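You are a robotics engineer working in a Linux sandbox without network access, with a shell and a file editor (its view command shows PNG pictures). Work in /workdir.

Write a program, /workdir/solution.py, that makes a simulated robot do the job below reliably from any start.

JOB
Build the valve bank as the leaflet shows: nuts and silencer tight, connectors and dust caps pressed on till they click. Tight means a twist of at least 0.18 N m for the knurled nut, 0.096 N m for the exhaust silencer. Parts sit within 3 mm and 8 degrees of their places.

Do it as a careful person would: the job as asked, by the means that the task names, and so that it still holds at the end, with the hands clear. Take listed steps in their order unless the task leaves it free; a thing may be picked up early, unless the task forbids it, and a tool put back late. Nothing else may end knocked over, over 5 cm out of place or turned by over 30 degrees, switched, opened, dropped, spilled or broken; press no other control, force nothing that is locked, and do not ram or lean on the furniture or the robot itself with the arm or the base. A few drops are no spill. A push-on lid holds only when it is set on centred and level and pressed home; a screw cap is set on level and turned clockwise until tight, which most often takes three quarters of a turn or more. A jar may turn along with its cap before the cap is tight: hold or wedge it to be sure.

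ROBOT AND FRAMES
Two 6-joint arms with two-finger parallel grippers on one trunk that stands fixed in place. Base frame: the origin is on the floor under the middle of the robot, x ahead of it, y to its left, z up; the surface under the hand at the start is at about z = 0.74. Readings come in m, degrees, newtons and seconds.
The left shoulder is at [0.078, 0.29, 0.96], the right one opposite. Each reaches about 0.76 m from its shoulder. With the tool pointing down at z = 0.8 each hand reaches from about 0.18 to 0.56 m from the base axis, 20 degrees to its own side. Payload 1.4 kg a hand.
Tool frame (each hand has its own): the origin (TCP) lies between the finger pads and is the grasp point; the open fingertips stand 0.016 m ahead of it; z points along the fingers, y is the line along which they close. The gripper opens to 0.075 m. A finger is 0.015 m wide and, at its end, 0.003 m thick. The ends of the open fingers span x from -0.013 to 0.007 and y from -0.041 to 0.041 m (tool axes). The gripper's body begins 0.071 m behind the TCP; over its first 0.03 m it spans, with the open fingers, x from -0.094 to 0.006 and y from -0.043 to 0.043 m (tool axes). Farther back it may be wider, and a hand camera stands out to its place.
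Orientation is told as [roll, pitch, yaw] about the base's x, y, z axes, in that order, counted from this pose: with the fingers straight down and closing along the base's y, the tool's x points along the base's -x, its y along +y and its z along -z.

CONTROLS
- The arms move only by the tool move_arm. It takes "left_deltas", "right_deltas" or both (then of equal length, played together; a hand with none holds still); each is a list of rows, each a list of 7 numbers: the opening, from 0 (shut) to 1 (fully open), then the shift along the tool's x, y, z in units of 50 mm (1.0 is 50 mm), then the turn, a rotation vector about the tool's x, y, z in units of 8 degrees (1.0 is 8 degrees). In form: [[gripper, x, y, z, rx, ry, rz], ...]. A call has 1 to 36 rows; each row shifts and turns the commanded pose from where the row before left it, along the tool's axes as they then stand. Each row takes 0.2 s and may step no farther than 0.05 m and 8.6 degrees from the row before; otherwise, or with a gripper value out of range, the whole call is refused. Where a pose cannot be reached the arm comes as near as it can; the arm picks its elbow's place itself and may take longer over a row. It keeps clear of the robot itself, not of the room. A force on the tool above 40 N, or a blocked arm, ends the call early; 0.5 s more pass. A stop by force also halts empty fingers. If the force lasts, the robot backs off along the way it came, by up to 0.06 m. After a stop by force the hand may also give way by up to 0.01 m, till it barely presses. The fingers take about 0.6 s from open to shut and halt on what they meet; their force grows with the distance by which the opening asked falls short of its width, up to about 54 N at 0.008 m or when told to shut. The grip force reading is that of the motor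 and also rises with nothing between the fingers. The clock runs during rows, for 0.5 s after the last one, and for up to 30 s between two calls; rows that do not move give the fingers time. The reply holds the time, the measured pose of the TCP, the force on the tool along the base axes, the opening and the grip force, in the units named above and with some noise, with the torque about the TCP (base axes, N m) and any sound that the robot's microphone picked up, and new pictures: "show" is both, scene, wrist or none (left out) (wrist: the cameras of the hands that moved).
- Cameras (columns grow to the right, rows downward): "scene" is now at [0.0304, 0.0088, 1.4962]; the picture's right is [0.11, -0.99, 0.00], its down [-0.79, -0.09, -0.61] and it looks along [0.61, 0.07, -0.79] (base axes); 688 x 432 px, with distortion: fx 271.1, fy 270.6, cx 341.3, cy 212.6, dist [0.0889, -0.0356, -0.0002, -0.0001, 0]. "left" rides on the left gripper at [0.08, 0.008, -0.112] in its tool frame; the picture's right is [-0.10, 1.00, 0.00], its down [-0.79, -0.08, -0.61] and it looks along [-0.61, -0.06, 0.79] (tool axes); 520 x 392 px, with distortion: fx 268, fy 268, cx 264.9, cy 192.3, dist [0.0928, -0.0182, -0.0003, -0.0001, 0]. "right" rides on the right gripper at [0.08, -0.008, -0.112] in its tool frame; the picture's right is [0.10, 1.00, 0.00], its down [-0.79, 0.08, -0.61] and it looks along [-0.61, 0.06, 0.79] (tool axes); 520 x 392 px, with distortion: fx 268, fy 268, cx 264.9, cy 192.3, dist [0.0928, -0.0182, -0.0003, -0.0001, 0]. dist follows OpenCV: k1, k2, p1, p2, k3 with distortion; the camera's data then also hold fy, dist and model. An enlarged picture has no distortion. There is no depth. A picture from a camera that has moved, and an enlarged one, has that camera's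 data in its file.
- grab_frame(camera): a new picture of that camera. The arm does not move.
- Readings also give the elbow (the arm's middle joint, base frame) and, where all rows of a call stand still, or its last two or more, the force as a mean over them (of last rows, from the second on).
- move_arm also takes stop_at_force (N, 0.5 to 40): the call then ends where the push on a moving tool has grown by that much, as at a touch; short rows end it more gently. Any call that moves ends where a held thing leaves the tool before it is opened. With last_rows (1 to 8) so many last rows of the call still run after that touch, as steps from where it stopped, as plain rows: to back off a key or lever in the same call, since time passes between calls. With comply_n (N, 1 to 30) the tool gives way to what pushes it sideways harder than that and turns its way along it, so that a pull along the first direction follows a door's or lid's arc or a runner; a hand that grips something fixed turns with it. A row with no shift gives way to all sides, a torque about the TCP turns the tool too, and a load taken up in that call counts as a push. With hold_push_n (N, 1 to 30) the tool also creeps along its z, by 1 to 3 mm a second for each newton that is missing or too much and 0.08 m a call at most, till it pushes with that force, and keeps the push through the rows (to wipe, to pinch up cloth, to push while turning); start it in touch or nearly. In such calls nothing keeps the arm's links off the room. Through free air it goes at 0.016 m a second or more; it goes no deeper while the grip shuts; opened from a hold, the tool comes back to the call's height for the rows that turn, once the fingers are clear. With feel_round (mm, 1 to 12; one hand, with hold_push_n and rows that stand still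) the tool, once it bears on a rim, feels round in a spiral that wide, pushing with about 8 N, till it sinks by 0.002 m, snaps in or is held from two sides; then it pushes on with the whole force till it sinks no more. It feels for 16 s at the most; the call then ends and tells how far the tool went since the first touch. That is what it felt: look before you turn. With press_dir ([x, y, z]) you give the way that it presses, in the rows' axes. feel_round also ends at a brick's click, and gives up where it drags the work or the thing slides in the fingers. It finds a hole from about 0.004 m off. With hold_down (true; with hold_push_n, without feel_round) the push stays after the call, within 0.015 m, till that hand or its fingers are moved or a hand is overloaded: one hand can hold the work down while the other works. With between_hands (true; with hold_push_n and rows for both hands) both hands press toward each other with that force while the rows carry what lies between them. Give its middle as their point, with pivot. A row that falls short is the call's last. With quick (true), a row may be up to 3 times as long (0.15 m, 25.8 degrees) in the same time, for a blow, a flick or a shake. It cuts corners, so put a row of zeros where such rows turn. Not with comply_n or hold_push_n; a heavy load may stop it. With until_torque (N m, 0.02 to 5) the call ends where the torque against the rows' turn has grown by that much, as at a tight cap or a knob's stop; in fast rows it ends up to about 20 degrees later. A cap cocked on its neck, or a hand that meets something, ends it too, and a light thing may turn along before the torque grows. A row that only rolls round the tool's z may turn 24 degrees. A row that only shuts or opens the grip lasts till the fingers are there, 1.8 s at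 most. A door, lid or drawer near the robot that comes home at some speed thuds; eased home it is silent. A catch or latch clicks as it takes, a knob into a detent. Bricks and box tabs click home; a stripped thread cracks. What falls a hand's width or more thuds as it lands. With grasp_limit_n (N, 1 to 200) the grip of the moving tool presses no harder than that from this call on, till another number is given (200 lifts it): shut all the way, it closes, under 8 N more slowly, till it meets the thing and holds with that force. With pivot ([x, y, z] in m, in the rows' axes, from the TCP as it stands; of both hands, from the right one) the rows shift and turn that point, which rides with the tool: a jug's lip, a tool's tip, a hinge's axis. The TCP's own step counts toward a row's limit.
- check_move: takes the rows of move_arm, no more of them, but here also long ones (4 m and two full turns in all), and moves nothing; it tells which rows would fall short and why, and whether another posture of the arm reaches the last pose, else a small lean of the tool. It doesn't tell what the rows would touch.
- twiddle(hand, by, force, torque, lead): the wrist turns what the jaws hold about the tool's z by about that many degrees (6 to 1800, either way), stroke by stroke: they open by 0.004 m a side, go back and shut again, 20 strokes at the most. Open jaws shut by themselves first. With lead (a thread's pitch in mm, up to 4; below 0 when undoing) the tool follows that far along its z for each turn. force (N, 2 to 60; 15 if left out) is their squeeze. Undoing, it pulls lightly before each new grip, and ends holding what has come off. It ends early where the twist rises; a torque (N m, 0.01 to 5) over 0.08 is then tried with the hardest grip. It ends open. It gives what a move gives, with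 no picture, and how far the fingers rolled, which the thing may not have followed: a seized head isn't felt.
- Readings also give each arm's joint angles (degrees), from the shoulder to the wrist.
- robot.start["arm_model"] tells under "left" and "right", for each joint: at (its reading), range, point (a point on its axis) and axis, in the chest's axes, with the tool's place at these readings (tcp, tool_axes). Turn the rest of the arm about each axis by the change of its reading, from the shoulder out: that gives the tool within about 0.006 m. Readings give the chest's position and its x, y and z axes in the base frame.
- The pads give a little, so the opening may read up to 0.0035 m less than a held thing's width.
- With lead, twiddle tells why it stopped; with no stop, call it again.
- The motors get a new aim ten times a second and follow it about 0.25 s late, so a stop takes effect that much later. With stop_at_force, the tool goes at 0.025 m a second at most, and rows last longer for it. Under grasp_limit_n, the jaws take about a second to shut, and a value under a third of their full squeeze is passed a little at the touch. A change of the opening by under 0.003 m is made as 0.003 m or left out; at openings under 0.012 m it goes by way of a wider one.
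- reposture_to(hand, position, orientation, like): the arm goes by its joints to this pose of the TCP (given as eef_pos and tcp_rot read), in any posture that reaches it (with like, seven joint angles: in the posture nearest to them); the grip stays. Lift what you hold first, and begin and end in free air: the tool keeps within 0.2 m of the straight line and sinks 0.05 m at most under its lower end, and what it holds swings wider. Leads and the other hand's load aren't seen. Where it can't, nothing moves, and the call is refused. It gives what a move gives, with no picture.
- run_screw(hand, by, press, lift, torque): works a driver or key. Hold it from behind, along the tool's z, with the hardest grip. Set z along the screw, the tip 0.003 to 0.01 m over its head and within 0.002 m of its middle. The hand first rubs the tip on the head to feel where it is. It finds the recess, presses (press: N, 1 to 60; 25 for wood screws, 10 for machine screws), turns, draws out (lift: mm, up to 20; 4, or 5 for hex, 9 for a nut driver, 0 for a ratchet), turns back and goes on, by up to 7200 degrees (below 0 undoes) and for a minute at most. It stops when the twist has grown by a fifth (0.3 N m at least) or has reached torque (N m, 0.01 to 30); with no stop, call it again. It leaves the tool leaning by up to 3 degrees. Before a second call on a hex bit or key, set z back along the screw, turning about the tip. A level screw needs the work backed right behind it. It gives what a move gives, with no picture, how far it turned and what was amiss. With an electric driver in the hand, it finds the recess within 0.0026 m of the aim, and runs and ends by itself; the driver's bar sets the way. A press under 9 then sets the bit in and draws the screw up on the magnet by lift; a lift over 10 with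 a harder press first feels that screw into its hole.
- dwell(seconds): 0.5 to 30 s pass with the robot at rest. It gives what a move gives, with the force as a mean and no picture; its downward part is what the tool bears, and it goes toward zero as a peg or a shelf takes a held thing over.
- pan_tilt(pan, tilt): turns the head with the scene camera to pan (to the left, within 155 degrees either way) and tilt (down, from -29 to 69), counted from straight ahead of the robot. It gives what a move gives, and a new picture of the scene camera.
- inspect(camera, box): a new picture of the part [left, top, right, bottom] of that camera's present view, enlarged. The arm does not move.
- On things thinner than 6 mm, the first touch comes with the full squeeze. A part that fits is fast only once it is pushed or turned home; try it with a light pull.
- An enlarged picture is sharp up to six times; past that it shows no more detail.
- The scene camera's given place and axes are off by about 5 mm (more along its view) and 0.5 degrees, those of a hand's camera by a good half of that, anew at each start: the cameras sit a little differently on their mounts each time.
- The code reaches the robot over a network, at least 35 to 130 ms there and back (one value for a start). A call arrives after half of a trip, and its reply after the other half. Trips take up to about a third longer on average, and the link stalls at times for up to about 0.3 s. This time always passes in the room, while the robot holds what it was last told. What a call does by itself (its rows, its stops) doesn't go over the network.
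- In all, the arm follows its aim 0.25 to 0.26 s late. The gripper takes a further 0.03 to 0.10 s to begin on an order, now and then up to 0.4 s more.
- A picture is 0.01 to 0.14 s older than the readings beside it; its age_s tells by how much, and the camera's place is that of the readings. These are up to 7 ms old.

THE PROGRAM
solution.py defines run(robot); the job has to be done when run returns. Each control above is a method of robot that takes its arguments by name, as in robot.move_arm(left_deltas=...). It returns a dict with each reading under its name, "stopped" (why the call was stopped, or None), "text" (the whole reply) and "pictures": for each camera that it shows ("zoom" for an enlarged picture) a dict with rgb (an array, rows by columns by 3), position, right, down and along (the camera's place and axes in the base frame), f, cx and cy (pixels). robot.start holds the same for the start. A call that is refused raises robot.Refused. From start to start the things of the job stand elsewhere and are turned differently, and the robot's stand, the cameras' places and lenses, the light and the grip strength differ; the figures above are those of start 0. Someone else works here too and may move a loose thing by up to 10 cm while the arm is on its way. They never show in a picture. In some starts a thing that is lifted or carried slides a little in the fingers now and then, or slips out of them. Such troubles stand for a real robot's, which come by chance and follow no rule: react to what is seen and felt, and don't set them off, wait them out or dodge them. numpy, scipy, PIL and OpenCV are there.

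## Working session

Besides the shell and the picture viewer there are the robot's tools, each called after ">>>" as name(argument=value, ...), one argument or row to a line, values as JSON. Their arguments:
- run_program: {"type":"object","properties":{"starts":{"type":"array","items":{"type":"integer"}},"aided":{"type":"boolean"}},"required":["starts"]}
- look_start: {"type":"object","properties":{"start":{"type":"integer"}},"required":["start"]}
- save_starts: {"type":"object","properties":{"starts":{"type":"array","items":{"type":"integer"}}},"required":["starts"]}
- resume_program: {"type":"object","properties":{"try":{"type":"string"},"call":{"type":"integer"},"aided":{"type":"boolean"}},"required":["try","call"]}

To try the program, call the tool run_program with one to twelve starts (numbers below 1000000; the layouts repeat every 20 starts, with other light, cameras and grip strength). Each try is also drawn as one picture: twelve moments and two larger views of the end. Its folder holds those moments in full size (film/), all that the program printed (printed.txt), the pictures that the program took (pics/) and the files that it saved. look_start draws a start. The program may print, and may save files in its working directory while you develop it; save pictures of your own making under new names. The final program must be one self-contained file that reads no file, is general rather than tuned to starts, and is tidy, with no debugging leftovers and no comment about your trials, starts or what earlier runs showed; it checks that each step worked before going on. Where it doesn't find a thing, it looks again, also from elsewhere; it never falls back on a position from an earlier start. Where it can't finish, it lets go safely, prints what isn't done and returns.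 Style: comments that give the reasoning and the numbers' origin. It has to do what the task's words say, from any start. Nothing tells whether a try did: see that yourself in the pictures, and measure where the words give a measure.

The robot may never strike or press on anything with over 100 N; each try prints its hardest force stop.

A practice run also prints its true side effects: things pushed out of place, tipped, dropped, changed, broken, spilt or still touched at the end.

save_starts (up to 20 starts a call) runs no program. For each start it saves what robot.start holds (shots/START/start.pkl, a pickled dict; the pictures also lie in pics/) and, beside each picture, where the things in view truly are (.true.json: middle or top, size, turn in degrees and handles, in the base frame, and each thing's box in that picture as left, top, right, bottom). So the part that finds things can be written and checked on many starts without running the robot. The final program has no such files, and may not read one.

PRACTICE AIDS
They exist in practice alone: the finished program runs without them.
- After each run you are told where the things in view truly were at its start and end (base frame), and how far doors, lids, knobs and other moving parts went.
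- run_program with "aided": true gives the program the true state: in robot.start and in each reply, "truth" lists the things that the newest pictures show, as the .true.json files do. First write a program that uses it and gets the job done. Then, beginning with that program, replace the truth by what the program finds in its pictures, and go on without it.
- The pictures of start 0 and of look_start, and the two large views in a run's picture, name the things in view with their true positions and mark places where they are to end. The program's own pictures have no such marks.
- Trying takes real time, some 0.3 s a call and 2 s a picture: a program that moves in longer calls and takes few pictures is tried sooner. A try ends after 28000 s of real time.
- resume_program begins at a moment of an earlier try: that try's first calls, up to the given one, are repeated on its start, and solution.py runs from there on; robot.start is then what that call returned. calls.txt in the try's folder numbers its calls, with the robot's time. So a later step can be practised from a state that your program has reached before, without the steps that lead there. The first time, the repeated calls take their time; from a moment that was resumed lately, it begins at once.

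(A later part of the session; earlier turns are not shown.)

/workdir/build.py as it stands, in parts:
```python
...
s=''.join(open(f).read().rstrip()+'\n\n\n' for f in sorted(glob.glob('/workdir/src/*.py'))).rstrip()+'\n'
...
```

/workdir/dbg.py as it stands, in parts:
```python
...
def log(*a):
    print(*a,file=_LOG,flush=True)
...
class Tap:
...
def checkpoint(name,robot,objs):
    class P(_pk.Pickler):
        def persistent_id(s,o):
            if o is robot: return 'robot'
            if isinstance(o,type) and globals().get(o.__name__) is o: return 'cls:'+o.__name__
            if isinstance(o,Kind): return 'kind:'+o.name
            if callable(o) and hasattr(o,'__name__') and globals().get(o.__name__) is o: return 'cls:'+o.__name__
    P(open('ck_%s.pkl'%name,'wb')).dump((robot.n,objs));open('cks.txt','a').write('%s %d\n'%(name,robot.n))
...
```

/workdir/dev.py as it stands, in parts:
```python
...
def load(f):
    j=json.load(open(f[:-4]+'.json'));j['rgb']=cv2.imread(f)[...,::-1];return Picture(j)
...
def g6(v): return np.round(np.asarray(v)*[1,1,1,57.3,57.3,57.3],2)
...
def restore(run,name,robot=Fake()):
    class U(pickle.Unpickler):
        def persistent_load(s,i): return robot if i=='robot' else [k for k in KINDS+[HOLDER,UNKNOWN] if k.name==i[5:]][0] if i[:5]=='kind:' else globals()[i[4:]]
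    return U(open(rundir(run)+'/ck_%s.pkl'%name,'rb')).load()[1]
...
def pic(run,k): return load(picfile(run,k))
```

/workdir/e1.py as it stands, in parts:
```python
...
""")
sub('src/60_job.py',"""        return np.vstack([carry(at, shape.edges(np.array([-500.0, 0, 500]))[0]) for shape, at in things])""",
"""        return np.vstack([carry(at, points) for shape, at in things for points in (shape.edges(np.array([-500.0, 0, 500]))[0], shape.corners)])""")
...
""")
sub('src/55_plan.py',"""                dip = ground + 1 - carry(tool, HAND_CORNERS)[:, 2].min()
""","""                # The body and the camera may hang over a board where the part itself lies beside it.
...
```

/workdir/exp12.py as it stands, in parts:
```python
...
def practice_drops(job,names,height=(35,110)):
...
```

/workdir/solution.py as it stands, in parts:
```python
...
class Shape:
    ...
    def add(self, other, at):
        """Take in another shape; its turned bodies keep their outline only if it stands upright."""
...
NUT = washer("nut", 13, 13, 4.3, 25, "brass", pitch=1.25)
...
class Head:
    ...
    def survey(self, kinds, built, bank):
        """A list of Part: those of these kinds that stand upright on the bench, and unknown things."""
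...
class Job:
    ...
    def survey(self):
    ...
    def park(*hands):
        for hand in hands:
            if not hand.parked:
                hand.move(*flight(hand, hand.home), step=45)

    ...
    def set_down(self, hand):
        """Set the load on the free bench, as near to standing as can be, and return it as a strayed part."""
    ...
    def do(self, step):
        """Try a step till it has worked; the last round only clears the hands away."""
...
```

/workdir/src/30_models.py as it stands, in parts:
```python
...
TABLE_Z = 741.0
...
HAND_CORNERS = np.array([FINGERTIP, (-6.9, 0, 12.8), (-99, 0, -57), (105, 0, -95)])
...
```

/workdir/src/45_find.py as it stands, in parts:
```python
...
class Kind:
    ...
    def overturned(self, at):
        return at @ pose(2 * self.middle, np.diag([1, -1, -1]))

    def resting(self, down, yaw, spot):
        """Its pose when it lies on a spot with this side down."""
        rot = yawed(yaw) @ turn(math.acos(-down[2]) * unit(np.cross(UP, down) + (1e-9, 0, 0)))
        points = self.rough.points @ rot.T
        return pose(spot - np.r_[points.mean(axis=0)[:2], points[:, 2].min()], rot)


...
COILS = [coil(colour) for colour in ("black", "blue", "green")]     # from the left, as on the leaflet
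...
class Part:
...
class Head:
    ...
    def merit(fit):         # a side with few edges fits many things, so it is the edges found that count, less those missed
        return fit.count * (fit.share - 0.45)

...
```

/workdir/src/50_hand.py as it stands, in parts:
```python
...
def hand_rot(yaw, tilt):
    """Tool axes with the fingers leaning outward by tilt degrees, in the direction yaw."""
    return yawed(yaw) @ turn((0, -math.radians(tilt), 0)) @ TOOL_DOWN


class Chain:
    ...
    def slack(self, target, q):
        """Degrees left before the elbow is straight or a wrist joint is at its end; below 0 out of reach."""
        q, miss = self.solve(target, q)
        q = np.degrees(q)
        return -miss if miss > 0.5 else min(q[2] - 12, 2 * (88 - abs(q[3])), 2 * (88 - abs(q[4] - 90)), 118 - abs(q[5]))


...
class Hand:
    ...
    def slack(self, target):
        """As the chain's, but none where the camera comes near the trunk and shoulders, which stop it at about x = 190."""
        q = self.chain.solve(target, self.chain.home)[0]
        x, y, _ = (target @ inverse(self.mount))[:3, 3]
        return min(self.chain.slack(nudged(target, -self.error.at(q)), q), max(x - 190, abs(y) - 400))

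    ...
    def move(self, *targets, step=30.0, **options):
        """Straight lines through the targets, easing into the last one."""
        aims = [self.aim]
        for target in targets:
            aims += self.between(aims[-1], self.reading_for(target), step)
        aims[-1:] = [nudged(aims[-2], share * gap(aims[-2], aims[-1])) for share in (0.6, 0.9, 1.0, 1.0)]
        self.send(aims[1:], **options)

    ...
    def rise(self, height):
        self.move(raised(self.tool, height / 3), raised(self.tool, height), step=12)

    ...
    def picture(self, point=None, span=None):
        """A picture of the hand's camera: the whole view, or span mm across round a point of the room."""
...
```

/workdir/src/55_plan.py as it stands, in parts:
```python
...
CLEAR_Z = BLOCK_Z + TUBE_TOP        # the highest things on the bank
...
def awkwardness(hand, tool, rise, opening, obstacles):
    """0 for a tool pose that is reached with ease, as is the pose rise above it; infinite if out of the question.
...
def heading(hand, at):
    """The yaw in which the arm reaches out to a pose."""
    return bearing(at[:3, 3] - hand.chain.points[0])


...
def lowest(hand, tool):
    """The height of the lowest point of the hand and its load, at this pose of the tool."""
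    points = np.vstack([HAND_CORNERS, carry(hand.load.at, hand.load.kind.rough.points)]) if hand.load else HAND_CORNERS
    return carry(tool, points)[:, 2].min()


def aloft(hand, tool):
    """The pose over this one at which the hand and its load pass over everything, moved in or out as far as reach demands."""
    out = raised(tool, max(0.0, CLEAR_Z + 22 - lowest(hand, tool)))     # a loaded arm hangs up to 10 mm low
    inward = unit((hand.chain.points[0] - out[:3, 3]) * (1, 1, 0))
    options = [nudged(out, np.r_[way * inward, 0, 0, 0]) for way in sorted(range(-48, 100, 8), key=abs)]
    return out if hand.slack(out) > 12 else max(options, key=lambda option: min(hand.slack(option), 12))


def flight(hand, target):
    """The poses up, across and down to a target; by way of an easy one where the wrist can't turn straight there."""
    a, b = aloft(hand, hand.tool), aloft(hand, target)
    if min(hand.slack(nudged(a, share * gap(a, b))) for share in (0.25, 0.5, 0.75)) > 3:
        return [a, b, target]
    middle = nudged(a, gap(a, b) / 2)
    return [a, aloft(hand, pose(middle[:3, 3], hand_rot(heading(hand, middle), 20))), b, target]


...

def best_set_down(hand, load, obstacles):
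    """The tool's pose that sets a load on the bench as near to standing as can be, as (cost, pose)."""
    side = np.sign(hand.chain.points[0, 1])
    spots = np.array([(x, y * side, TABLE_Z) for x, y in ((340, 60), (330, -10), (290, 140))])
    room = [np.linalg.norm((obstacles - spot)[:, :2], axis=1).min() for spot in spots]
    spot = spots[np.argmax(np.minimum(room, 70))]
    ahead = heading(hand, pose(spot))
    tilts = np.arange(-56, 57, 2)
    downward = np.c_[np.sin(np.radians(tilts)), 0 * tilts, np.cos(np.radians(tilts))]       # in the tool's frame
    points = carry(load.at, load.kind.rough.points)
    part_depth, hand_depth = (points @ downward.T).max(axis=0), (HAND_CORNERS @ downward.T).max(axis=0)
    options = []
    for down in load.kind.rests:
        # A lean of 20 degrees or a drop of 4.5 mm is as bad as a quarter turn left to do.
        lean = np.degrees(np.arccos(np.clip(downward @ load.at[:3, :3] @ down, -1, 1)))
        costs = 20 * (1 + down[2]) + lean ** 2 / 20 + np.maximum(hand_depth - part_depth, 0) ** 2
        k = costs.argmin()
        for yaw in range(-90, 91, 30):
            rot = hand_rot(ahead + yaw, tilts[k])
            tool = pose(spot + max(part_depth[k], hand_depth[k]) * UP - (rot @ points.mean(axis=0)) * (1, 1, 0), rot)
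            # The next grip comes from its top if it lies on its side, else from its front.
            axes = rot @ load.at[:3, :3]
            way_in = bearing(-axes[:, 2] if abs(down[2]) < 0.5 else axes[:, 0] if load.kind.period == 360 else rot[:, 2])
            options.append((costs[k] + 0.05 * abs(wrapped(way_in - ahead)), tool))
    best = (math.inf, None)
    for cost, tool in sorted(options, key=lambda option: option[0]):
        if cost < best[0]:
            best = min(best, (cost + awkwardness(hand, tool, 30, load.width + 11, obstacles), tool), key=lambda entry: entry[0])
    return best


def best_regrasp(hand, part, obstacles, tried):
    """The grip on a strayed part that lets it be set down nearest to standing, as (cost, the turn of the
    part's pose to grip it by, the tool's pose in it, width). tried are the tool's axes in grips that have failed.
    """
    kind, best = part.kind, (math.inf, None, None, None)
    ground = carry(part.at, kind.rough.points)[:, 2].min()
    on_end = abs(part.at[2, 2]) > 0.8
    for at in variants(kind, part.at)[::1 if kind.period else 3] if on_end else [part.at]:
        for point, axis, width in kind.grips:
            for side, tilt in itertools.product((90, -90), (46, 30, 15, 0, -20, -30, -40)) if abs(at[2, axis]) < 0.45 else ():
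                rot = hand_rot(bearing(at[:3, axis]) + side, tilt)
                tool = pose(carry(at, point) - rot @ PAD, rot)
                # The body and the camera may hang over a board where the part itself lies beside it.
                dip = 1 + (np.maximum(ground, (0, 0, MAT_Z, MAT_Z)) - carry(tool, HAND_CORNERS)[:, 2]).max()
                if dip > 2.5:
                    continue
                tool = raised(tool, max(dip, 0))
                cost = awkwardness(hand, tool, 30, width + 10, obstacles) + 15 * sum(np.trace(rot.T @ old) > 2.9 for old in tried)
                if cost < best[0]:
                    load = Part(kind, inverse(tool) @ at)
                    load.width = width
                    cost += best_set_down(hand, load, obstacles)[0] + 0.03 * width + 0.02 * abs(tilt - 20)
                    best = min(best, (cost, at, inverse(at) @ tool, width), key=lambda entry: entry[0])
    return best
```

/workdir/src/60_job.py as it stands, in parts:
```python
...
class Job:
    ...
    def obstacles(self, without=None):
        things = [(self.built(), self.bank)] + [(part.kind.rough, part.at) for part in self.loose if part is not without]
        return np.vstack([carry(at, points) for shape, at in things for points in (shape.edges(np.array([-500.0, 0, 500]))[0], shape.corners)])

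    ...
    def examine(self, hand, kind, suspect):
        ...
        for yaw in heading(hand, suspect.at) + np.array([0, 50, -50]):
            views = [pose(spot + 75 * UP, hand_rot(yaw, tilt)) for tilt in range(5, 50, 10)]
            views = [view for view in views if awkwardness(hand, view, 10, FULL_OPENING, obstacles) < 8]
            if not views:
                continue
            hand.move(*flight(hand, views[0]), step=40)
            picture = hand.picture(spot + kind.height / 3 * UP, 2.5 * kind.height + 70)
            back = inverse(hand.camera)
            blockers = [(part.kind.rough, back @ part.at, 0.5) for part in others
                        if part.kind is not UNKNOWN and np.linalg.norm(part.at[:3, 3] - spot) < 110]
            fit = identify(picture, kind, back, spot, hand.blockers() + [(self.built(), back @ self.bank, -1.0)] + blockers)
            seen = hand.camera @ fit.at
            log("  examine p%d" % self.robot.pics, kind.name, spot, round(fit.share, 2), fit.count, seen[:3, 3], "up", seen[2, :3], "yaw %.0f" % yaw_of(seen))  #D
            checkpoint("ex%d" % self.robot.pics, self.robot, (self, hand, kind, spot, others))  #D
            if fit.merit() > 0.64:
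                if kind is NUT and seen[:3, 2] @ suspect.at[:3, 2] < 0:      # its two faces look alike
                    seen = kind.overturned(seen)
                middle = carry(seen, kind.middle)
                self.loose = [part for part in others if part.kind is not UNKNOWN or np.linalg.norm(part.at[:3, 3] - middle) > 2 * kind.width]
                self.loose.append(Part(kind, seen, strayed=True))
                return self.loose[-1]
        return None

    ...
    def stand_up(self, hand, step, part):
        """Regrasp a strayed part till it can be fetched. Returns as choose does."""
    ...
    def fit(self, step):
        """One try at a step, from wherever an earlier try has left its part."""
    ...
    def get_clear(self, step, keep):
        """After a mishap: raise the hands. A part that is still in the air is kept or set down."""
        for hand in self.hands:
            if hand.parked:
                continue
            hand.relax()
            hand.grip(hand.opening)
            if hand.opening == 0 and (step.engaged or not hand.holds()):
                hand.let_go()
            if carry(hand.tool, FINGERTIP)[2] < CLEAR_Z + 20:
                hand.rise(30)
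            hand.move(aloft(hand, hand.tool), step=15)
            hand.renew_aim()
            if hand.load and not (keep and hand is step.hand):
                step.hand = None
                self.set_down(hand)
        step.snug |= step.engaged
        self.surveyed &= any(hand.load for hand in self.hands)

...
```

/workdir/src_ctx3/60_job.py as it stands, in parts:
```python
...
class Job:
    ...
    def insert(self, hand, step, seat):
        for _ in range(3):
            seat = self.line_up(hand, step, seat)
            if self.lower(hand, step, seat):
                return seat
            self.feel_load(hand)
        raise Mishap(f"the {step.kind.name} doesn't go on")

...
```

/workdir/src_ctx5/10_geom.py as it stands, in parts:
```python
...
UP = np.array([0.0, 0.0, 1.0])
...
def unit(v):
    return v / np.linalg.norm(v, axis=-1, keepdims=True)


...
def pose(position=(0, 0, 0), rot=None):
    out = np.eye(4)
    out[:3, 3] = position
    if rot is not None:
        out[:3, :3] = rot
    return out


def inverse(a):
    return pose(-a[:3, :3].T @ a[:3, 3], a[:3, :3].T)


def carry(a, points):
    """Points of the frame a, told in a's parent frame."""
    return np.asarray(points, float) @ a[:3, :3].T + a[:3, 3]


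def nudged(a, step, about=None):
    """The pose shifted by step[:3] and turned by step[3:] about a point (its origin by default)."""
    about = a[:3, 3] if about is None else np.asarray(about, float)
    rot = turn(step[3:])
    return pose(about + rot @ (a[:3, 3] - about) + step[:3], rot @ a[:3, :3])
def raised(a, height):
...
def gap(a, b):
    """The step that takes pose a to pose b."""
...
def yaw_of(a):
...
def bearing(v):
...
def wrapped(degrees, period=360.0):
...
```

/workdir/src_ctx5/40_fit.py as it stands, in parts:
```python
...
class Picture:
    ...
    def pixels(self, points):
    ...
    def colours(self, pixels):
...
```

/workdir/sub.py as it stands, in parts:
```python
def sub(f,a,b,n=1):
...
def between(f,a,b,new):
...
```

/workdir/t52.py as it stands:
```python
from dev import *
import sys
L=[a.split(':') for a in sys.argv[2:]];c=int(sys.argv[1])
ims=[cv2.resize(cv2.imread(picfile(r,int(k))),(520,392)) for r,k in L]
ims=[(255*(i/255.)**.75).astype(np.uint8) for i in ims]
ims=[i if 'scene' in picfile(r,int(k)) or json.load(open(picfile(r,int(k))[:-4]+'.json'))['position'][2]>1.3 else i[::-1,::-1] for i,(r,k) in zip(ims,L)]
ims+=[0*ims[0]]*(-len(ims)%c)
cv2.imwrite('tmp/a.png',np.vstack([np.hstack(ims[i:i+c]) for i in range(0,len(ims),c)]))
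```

```bash
cd /workdir; cat > exp13.py <<'E'
# ---- practice: one column; the nut is put on its back on purpose, dropped parts have to be retrieved
import copy
def run(robot):
    robot=Tap(robot);job=Job(robot)
    practice_drops(job,['middle coil','middle connector','left spacer'],(20,70))
    dropping=Job.fetch;state={'flip':True};seen=set()
    def fetch(self,step):
        if step.name=='middle nut' and state.pop('flip',False):
            dropping(self,step);hand=step.hand;step.hand=None
            part=self.set_down(hand);part.at=NUT.overturned(part.at);self.stand_up(hand,step,part);seen.add(step.name);log('PRACTICE FLIP done')
        if not self.surveyed: self.survey()
        hidden=[p for p in self.loose if p.kind is step.kind and not p.strayed and step.name in seen];seen.add(step.name)
        twin=copy.copy(step.kind)
        for p in hidden: p.kind=twin
        try: dropping(self,step)
        finally:
            for p in hidden: p.kind=step.kind
    Job.fetch=fetch
    names=['left spacer','middle spacer','middle coil','middle seal ring','middle nut','middle connector']
    for step in job.steps:
        if step.name in names and (step.on is None or step.on.at is not None):
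            log('====',step.name,'[%d]'%robot.n,max(h.reply['clock'] for h in job.hands))
            job.do(step);checkpoint(step.name.replace(' ','_'),robot,job)
    job.park(*job.hands)
    print('undone',[s.name for s in job.steps if s.at is None and s.name in names])
E
python3 build.py dbg.py exp11.py exp12.py exp13.py && python3 -c "import ast;ast.parse(open('solution.py').read())"
```

```text
(no output)
```

>>> run_program(
  starts=[117,118,119],
)

```text
start 117: the program ran to its end; ended at 1369 s after 906 calls; force stops 0; side effects: none; picture: runs/025_start117/film.png
truly, at the start (base frame, m): steel spacer middle [0.313, 0.307, 0.752], turned -61.0 degrees; seal ring middle [0.365, 0.336, 0.752], turned -61.0 degrees; solenoid coil middle [0.446, 0.381, 0.77], turned -61.0 degrees; steel spacer middle [0.348, 0.244, 0.752], turned -61.0 degrees; seal ring middle [0.401, 0.273, 0.752], turned -61.0 degrees; solenoid coil middle [0.481, 0.318, 0.77], turned -61.0 degrees; steel spacer middle [0.383, 0.181, 0.752], turned -61.0 degrees; seal ring middle [0.436, 0.21, 0.752], turned -61.0 degrees; solenoid coil middle [0.516, 0.255, 0.77], turned -61.0 degrees; knurled nut middle [0.436, -0.315, 0.754], turned -89.0 degrees; valve connector middle [0.503, -0.313, 0.763], turned -89.0 degrees; dust cap middle [0.376, -0.316, 0.755], turned -89.0 degrees; knurled nut middle [0.437, -0.387, 0.754], turned -89.0 degrees; valve connector middle [0.504, -0.385, 0.763], turned -89.0 degrees; dust cap middle [0.377, -0.388, 0.755], turned -89.0 degrees; knurled nut middle [0.439, -0.459, 0.754], turned -89.0 degrees
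truly, at the end (base frame, m): steel spacer middle [0.312, 0.31, 0.752], turned -68.0 degrees; seal ring middle [0.495, -0.01, 0.833], turned -85.0 degrees; solenoid coil middle [0.446, 0.381, 0.77], turned -61.0 degrees; steel spacer middle [0.495, 0.062, 0.782], turned -68.0 degrees; seal ring middle [0.401, 0.273, 0.752], turned -61.0 degrees; solenoid coil middle [0.512, -0.01, 0.809], turned -92.0 degrees; steel spacer middle [0.495, -0.01, 0.782], turned -39.0 degrees; seal ring middle [0.436, 0.21, 0.752], turned -61.0 degrees; solenoid coil middle [0.516, 0.255, 0.77], turned -61.0 degrees; knurled nut middle [0.495, -0.01, 0.843], turned 114.0 degrees; valve connector middle [0.538, -0.011, 0.832], turned -92.0 degrees; dust cap middle [0.376, -0.316, 0.755], turned -89.0 degrees; knurled nut middle [0.437, -0.387, 0.754], turned -89.0 degrees; valve connector middle [0.504, -0.385, 0.763], turned -89.0 degrees; dust cap middle [0.377, -0.388, 0.755], turned -89.0 degrees; knurled nut middle [0.439, -0.459, 0.754], turned -89.0 degrees
left spacer: practice drop
middle coil: practice drop
middle nut: the nut didn't take the thread
middle connector: the connector is not where it was
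middle connector: practice drop
middle connector: a pose was out of reach
middle connector: a pose was out of reach
middle connector: a pose was out of reach
middle connector: a pose was out of reach
middle connector: a pose was out of reach
undone []

start 118: the program ran to its end; ended at 1230 s after 831 calls; force stops 0; side effects: none; picture: runs/025_start118/film.png
truly, at the start (base frame, m): steel spacer middle [0.5, 0.415, 0.752], turned -111.0 degrees; seal ring middle [0.556, 0.394, 0.752], turned -111.0 degrees; solenoid coil middle [0.642, 0.36, 0.77], turned -111.0 degrees; steel spacer middle [0.474, 0.348, 0.752], turned -111.0 degrees; seal ring middle [0.53, 0.326, 0.752], turned -111.0 degrees; solenoid coil middle [0.616, 0.293, 0.77], turned -111.0 degrees; steel spacer middle [0.448, 0.281, 0.752], turned -111.0 degrees; seal ring middle [0.504, 0.259, 0.752], turned -111.0 degrees; solenoid coil middle [0.589, 0.226, 0.77], turned -111.0 degrees; knurled nut middle [0.555, -0.298, 0.754], turned -94.0 degrees; valve connector middle [0.622, -0.303, 0.763], turned -94.0 degrees; dust cap middle [0.495, -0.294, 0.755], turned -94.0 degrees; knurled nut middle [0.55, -0.37, 0.754], turned -94.0 degrees; valve connector middle [0.616, -0.375, 0.763], turned -94.0 degrees; dust cap middle [0.49, -0.366, 0.755], turned -94.0 degrees; knurled nut middle [0.545, -0.442, 0.754], turned -94.0 degrees
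truly, at the end (base frame, m): steel spacer middle [0.5, 0.415, 0.752], turned -111.0 degrees; seal ring middle [0.556, 0.394, 0.752], turned -111.0 degrees; solenoid coil middle [0.642, 0.36, 0.77], turned -111.0 degrees; steel spacer middle [0.495, -0.01, 0.782], turned -113.0 degrees; seal ring middle [0.53, 0.326, 0.752], turned -111.0 degrees; solenoid coil middle [0.512, -0.01, 0.809], turned -91.0 degrees; steel spacer middle [0.495, 0.062, 0.782], turned -158.0 degrees; seal ring middle [0.495, -0.01, 0.833], turned 123.0 degrees; solenoid coil middle [0.589, 0.226, 0.77], turned -111.0 degrees; knurled nut middle [0.495, -0.01, 0.843], turned -164.0 degrees; valve connector middle [0.622, -0.303, 0.763], turned -94.0 degrees; dust cap middle [0.495, -0.294, 0.755], turned -94.0 degrees; knurled nut middle [0.55, -0.37, 0.754], turned -94.0 degrees; valve connector middle [0.538, -0.011, 0.832], turned -91.0 degrees; dust cap middle [0.49, -0.366, 0.755], turned -94.0 degrees; knurled nut middle [0.545, -0.442, 0.754], turned -94.0 degrees
left spacer: practice drop
middle coil: practice drop
middle nut: the nut didn't take the thread
middle connector: practice drop
undone []

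start 119: the program ran to its end; ended at 2200 s after 1343 calls; force stops 0; side effects: none; picture: runs/025_start119/film.png
truly, at the start (base frame, m): steel spacer middle [0.336, 0.326, 0.752], turned -81.0 degrees; seal ring middle [0.395, 0.335, 0.752], turned -81.0 degrees; solenoid coil middle [0.486, 0.349, 0.77], turned -81.0 degrees; steel spacer middle [0.347, 0.255, 0.752], turned -81.0 degrees; seal ring middle [0.406, 0.264, 0.752], turned -81.0 degrees; solenoid coil middle [0.497, 0.278, 0.77], turned -81.0 degrees; steel spacer middle [0.358, 0.184, 0.752], turned -81.0 degrees; seal ring middle [0.417, 0.193, 0.752], turned -81.0 degrees; solenoid coil middle [0.508, 0.207, 0.77], turned -81.0 degrees; knurled nut middle [0.489, -0.314, 0.754], turned -89.0 degrees; valve connector middle [0.555, -0.313, 0.763], turned -89.0 degrees; dust cap middle [0.429, -0.315, 0.755], turned -89.0 degrees; knurled nut middle [0.49, -0.386, 0.754], turned -89.0 degrees; valve connector middle [0.557, -0.385, 0.763], turned -89.0 degrees; dust cap middle [0.43, -0.387, 0.755], turned -89.0 degrees; knurled nut middle [0.491, -0.458, 0.754], turned -89.0 degrees
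truly, at the end (base frame, m): steel spacer middle [0.336, 0.326, 0.752], turned -81.0 degrees; seal ring middle [0.495, -0.01, 0.833], turned 176.0 degrees; solenoid coil middle [0.341, 0.064, 0.762], turned -131.0 degrees; steel spacer middle [0.495, 0.062, 0.782], turned -112.0 degrees; seal ring middle [0.406, 0.264, 0.752], turned -81.0 degrees; solenoid coil middle [0.512, -0.011, 0.809], turned -93.0 degrees; steel spacer middle [0.495, -0.01, 0.782], turned -69.0 degrees; seal ring middle [0.417, 0.193, 0.752], turned -81.0 degrees; solenoid coil middle [0.479, 0.217, 0.77], turned -81.0 degrees; knurled nut middle [0.489, -0.314, 0.754], turned -89.0 degrees; valve connector middle [0.538, -0.012, 0.832], turned -93.0 degrees; dust cap middle [0.429, -0.315, 0.755], turned -89.0 degrees; knurled nut middle [0.49, -0.386, 0.754], turned -89.0 degrees; valve connector middle [0.557, -0.385, 0.763], turned -89.0 degrees; dust cap middle [0.43, -0.387, 0.755], turned -89.0 degrees; knurled nut middle [0.495, -0.01, 0.843], turned -104.0 degrees
left spacer: practice drop
middle coil: practice drop
middle coil: the blue coil lies askew in the fingers
middle nut: the nut didn't take the thread
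middle connector: practice drop
middle connector: the connector won't stand up
middle connector: the connector won't stand up
middle connector: the connector won't stand up
undone []
```

```bash
cd /workdir; awk '/==== middle coil/{f=1} /==== middle seal/{f=0} f{print}' runs/025_start119/log.txt | grep -E "MISHAP|PRACT|examine|regrasp|set down|survey|choose|load|part p|LEAN" | cut -c1-170|head -30;  awk '/==== middle conn/{f=1} f{print}' runs/025_start119/log.txt | grep -E "MISHAP|PRACT|examine|regrasp|set down|choose" | cut -c1-150|head -26; awk '/==== middle conn/{f=1} f{print}' runs/025_start117/log.txt | grep -E "MISHAP|PRACT|examine|regrasp|set down|choose|reach|survey" | cut -c1-190|head -32
```

```text
choose 9.9 left [483. 277.] tilt 30 yaw 9
  part p44 0.91 748 [-1.   -1.64 -0.16  0.19 -0.03  0.07]
  part p45 0.84 559 [-0.3   0.21  0.05  0.06 -0.03  0.16]
  load p46 0.83 512 [ 0.12  0.06  0.01 -0.25 -0.09 -0.21] w 35.7
PRACTICE DROP middle coil lean 47 [461.36 281.27 868.16]
MISHAP [154] middle coil practice drop
survey p54 [495.01  -9.31 778.  ] 18 unknown thing [465. 283.] 0; unknown thing [505. 317.] 0;
  examine p55 blue coil [464.95 283.07 745.  ] 0.6 208 [511.98 356.41 758.68] up [ 0.01 -1.   -0.05] yaw 135
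  examine p56 blue coil [464.95 283.07 745.  ] 0.36 64 [533.75 351.68 764.49] up [0.26 0.92 0.3 ] yaw -146
  examine p57 blue coil [464.95 283.07 745.  ] 0.42 727 [502.31 297.2  756.69] up [ 0.08 -0.96 -0.27] yaw 111
  examine p58 blue coil [505.31 317.   745.  ] 0.81 410 [470.49 347.48 746.61] up [0.03 0.01 1.  ] yaw 7
choose 10.0 left [470. 347.] tilt 35 yaw 7
  part p59 0.87 169 [ 1.75  0.08 -0.86 -0.52  0.14  0.23]
  part p60 0.95 128 [-0.48 -1.04  0.66 -0.03  0.94 -0.89]
  LEANING? 0.28
  load p61 0.5 435 [-1.52  1.93  3.69 -3.36 18.19  1.59] w 35.7
MISHAP [194] middle coil the blue coil lies askew in the fingers
  set down 0.1 lean 1 [340.43  64.06 788.48] [ 0.47 -0.4  -0.79]
survey p68 [495.01  -9.31 778.  ] 17 blue coil [463. 304.] -92; green coil [465. 215.] 9; black coil [329.  76.] -41;
  examine p69 blue coil [462.7  284.74 745.  ] 0.85 943 [461.58 301.76 747.09] up [-0. -0.  1.] yaw -92
choose 22.8 left [462. 302.] tilt 30 yaw -92
  part p70 0.89 741 [-1.49 -0.67  1.6   0.09  0.16 -0.21]
  part p71 0.87 557 [ 0.23  0.08  0.3  -0.39 -0.01 -0.04]
  load p72 0.86 513 [-0.01 -0.02 -0.55  0.13  0.27 -0.02] w 35.7
  load p75 0.85 511 [-0.03  0.02  0.06 -0.02 -0.18 -0.04] w 35.7
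choose 10.3 right [ 549. -312.] tilt 30 yaw 1
PRACTICE DROP middle connector lean 63 [ 538.96 -306.14  842.6 ]
MISHAP [796] middle connector practice drop
  examine p187 connector [ 568.98 -155.66  745.  ] 0.68 404 [ 544.84 -153.17  778.59] up [-0.    0.01 -1.  ] yaw 55
  regrasp 41.3 w 40 fingers [ 0.26 -0.   -0.97]
  set down 40.0 lean 179 [342.71 -56.11 765.43] [ 0.16 -0.18 -0.97]
  examine p192 connector [339.89 -60.5  745.  ] 0.86 432 [337.59 -61.53 772.67] up [ 0.    0.02 -1.  ] yaw 54
  regrasp 41.0 w 28 fingers [ 0.2   0.17 -0.97]
  set down 40.1 lean 179 [337.34 -62.47 768.07] [ 0.21  0.18 -0.96]
  examine p197 connector [340.61 -59.45 745.  ] 0.81 432 [338.28 -61.82 771.94] up [ 0.    0.02 -1.  ] yaw 53
  regrasp 41.0 w 28 fingers [ 0.2   0.17 -0.97]
  set down 40.1 lean 179 [336.2  -63.15 766.72] [ 0.18  0.16 -0.97]
  examine p202 connector [338.43 -60.99 745.  ] 0.87 432 [337.1  -62.55 771.85] up [ 0.    0.02 -1.  ] yaw 56
  regrasp 41.0 w 28 fingers [ 0.2   0.17 -0.97]
  set down 40.1 lean 178 [337.49 -62.02 767.98] [ 0.18  0.16 -0.97]
  examine p207 connector [340.27 -59.73 745.  ] 0.86 432 [338.53 -61.49 771.45] up [ 0.    0.02 -1.  ] yaw 51
  regrasp 41.0 w 28 fingers [ 0.2   0.17 -0.97]
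  set down 40.1 lean 179 [337.49 -62.1  768.22] [ 0.21  0.18 -0.96]
  examine p212 connector [338.94 -61.31 745.  ] 0.81 432 [337.27 -63.18 771.78] up [ 0.    0.02 -1.  ] yaw 55
  regrasp 41.1 w 28 fingers [ 0.2   0.17 -0.97]
  set down 40.2 lean 178 [336.56 -62.86 766.86] [ 0.18  0.16 -0.97]
  examine p217 connector [340.08 -60.53 745.  ] 0.84 432 [337.92 -61.96 771.9 ] up [ 0.    0.02 -1.  ] yaw 53
MISHAP [947] middle connector the connector won't stand up
  examine p224 connector [346.2  -59.42 745.  ] 0.93 432 [339.06 -63.   771.83] up [ 0.    0.01 -1.  ] yaw 76
  regrasp 41.0 w 28 fingers [ 0.2   0.17 -0.97]
  set down 40.1 lean 179 [336.97 -62.53 768.36] [ 0.21  0.18 -0.96]
choose 9.9 right [ 486. -324.] tilt 30 yaw 1
MISHAP [767] middle connector the connector is not where it was
survey p168 [486.05 -20.49 778.  ] 22 connector [ 535. -348.] 3; unknown thing [ 654. -107.] 0; unknown thing [643. 107.] 0; unknown thing [675. 176.] 0; unknown thing [622. -56.] 0; unknown
  examine p169 connector [ 537.06 -347.91  745.  ] 0.83 457 [ 536.17 -349.77  747.61] up [-0. -0.  1.] yaw 3
choose 11.2 right [ 536. -350.] tilt 35 yaw 3
PRACTICE DROP middle connector lean 39 [ 504.33 -324.61  843.97]
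MISHAP [794] middle connector practice drop
   [797] right hand out of reach, approached as far as the arm can: row 4 (row 4: joint 4 at its end (1 is at the shoulder); short by 0.004 m and 0.0 degrees)
MISHAP [797] middle connector a pose was out of reach
   [799] right hand out of reach, approached as far as the arm can: row 2 (row 2: joint 4 at its end (1 is at the shoulder); short by 0.011 m and 0.0 degrees)
MISHAP [799] middle connector a pose was out of reach
   [801] right hand out of reach, approached as far as the arm can: row 1 (row 1: joint 4 at its end (1 is at the shoulder); short by 0.006 m and 0.0 degrees)
MISHAP [801] middle connector a pose was out of reach
   [803] right hand out of reach, approached as far as the arm can: row 1 (row 1: joint 4 at its end (1 is at the shoulder); short by 0.005 m and 0.0 degrees)
MISHAP [803] middle connector a pose was out of reach
   [805] right hand out of reach, approached as far as the arm can: row 2 (row 2: joint 4 at its end (1 is at the shoulder); short by 0.01 m and 0.0 degrees)
MISHAP [805] middle connector a pose was out of reach
survey p180 [486.05 -20.49 778.  ] 23 unknown thing [ 654. -107.] 0; unknown thing [ 521. -351.] 0; unknown thing [675. 176.] 0; unknown thing [643. 107.] 0; unknown thing [623. -23.] 0; unk
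  examine p181 connector [ 520.54 -350.77  745.  ] 0.76 356 [ 499.07 -359.93  762.95] up [ 0.01 -1.   -0.01] yaw -90
  regrasp 21.1 w 30 fingers [ 0.   -0.26 -0.97]
  set down 20.3 lean 92 [344.29 -61.03 768.35] [-0.18  0.21 -0.96]
  examine p186 connector [340.76 -59.31 745.  ] 0.91 428 [356.64 -50.19 755.91] up [-0.  1. -0.] yaw -50
  regrasp 1.9 w 40 fingers [ 0.55  0.47 -0.69]
  set down 0.3 lean 2 [337.19 -49.39 767.05] [ 0.44 -0.51 -0.74]
  examine p191 connector [340.42 -60.25 745.  ] 0.79 565 [339.82 -62.22 741.89] up [ 0.   -0.02  1.  ] yaw 39
choose 9.6 right [340. -62.] tilt 40 yaw 39
```

```bash
cd /workdir; python3 - <<'E'
from sub import *
P='src/55_plan.py';J='src/60_job.py'
between(P,"def aloft(hand, tool):","def flight(",'''def eased(hand, tool, slack):
    """The nearest pose that is reached with this slack: moved in or out, and at need turned toward an easy one."""
    inward = unit((hand.chain.points[0] - tool[:3, 3]) * (1, 1, 0))
    easing = gap(tool, pose(tool[:3, 3], hand_rot(heading(hand, tool), 20)))
    best = (-math.inf, tool)
    for way, share in sorted(itertools.product(range(-48, 100, 8), (0, 0.15, 0.3)), key=lambda pair: abs(pair[0]) + 400 * pair[1]):
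        option = nudged(tool, np.r_[way * inward, share * easing[3:]])
        best = max(best, (hand.slack(option), option), key=lambda entry: entry[0])
        if best[0] > slack:
            break
    return best[1]


def aloft(hand, tool):
    """The pose over this one at which the hand and its load pass over everything; a loaded arm hangs up to 10 mm low."""
    return eased(hand, raised(tool, max(0.0, CLEAR_Z + 22 - lowest(hand, tool))), 12)


''')
between(P,"def best_set_down(","def best_regrasp(",'''def best_set_down(hand, load, obstacles):
    """The tool's pose that sets a load on the bench as near to standing as can be, as (cost, pose)."""
    side = np.sign(hand.chain.points[0, 1])
    tilts = np.arange(-56, 57, 2)
    downward = np.c_[np.sin(np.radians(tilts)), 0 * tilts, np.cos(np.radians(tilts))]       # in the tool's frame
    points = carry(load.at, load.kind.rough.points)
    part_depth, hand_depth = (points @ downward.T).max(axis=0), (HAND_CORNERS @ downward.T).max(axis=0)
    options = []
    for rank, (x, y) in enumerate(((340, 60), (335, -10), (320, 130))):
        spot = np.array([x, y * side, TABLE_Z])
        crowding = rank + 0.5 * max(0.0, 70 - np.linalg.norm((obstacles - spot)[:, :2], axis=1).min())
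        ahead = heading(hand, pose(spot))
        for down in load.kind.rests:
            # A lean of 20 degrees or a drop of 4.5 mm is as bad as a quarter turn left to do.
            lean = np.degrees(np.arccos(np.clip(downward @ load.at[:3, :3] @ down, -1, 1)))
            costs = crowding + 20 * (1 + down[2]) + lean ** 2 / 20 + np.maximum(hand_depth - part_depth, 0) ** 2
            k = costs.argmin()
            for yaw in range(-90, 91, 30) if costs[k] < 100 else ():
                rot = hand_rot(ahead + yaw, tilts[k])
                tool = pose(spot + max(part_depth[k], hand_depth[k]) * UP - (rot @ points.mean(axis=0)) * (1, 1, 0), rot)
                # The next grip comes from its top if it lies on its side, else from its front.
                axes = rot @ load.at[:3, :3]
                way_in = bearing(-axes[:, 2] if abs(down[2]) < 0.5 else axes[:, 0] if load.kind.period == 360 else rot[:, 2])
                options.append((costs[k] + 0.05 * abs(wrapped(way_in - ahead)), tool))
    best = (math.inf, None)
    for cost, tool in sorted(options, key=lambda option: option[0]):
        if cost < best[0]:
            best = min(best, (cost + awkwardness(hand, tool, 30, load.width + 11, obstacles), tool), key=lambda entry: entry[0])
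    return best


''')
sub(J,"""                hand.rise(30)
            hand.move(aloft""","""                hand.move(eased(hand, raised(hand.tool, 30), 2), step=8)
            hand.move(aloft""")
sub(J,"back @ part.at, 0.5) for part in others","back @ part.at, 3.0) for part in others")
sub(J,"            if fit.merit() > 0.64:\n","            if fit.share > 0.64 and fit.count > 120 and (kind not in COILS or coil_by_colour(picture, fit.at) is kind):\n")
s=open('src/45_find.py').read().rstrip('\n')+'''


def coil_by_colour(picture, at):
    """Which of the coils this is. Red is over 0.7 of the strongest colour on the black one, and under 0.45 on the others."""
    body = list(itertools.product((-9, 0, 9), (-9, 0, 9), (12, 21, 30)))
    red, green, blue = np.median(picture.colours(picture.pixels(carry(at, body))), axis=0)
    return COILS[0 if red > 0.6 * max(green, blue) else 1 if blue > green else 2]
'''
open('src/45_find.py','w').write(s)
E
cat > t56.py <<'E'
from dev import *
import re
for f in sorted(glob.glob('runs/02[45]*/log.txt')):
    run=f.split('/')[1];out=[]
    for m in re.finditer(r'examine p(\d+) (\w+) coil \[.*?\] (\S+) \d+ \[(.*?)\]',open(f).read()):
        if float(m[3])<.62: continue
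        k=int(m[1]);job,hand,kind,spot,others=restore(run,'ex%d'%k);P=pic(run,k)
        # middle unknown without the pose: use the spot-side pixel of the logged origin, moved inward
        o=np.array([float(x) for x in m[4].split()]);o=np.r_[(o[:2]+spot[:2])/2,762]
        body=o+np.array(list(itertools.product((-7,0,7),repeat=3)))
        c=np.median(P.colours(P.pixels(carry(inverse(hand.camera),body))),axis=0);out.append('%s %.2f %s'%(m[2],c[0]/c[1:].max(),'b' if c[2]>c[1] else 'g'))
    print(run,out[:6])
E
python3 t56.py; python3 - <<'E'
import sys;sys.path.insert(0,'/workdir')
from dev import *
job,hand,kind,spot,others=restore('025_start119','ex192');part=Part(kind,kind.resting(UP,0,np.array([340,-60,741.])),True)
for yaw in (0,54,100,200):
    part.at=kind.resting(UP,yaw,np.array([340,-60,741.]));job.loose=others;t=time.time()
    c,at,hold,w=best_regrasp(hand,part,job.obstacles(),[]);print(yaw,yaw_of(part.at),c,w,(at@hold)[:3,2],time.time()-t)
job=restore('025_start117','mishap794');h=job.hands[1];print(h.slack(h.tool),h.slack(raised(h.tool,30)),g6(gap(h.tool,eased(h,raised(h.tool,30),2))),g6(gap(h.tool,aloft(h,h.tool))))
E
```

```text
024_start113 ['black 1.11 g', 'black 1.07 g', 'black 1.08 g', 'green 0.41 g']
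024_start114 ['black 0.97 b', 'black 1.04 g', 'black 0.75 g', 'black 1.06 g', 'black 0.75 g', 'black 1.04 g']
024_start115 ['black 1.09 g']
024_start116 ['black 1.03 g']
025_start117 ['blue 0.97 g']
025_start118 ['blue 0.31 b']
025_start119 ['blue 0.83 g', 'blue 0.30 b']
0 0.0 27.545082077365052 40 [ 0.    0.72 -0.69] 0.6822605133056641
54 0.0 27.772139272004082 40 [ 0.58 -0.42 -0.69] 0.8815517425537109
100 0.0 27.860000000000035 28 [-0.12  0.71 -0.69] 0.8567016124725342
200 0.0 27.52000000000009 40 [-0.25  0.68 -0.69] 0.754744291305542
9.782900138136796 -19.172392286543236 [-7.99  0.45 30.    0.    0.    0.  ] [-55.91   3.15  63.86   0.     0.     0.  ]
```

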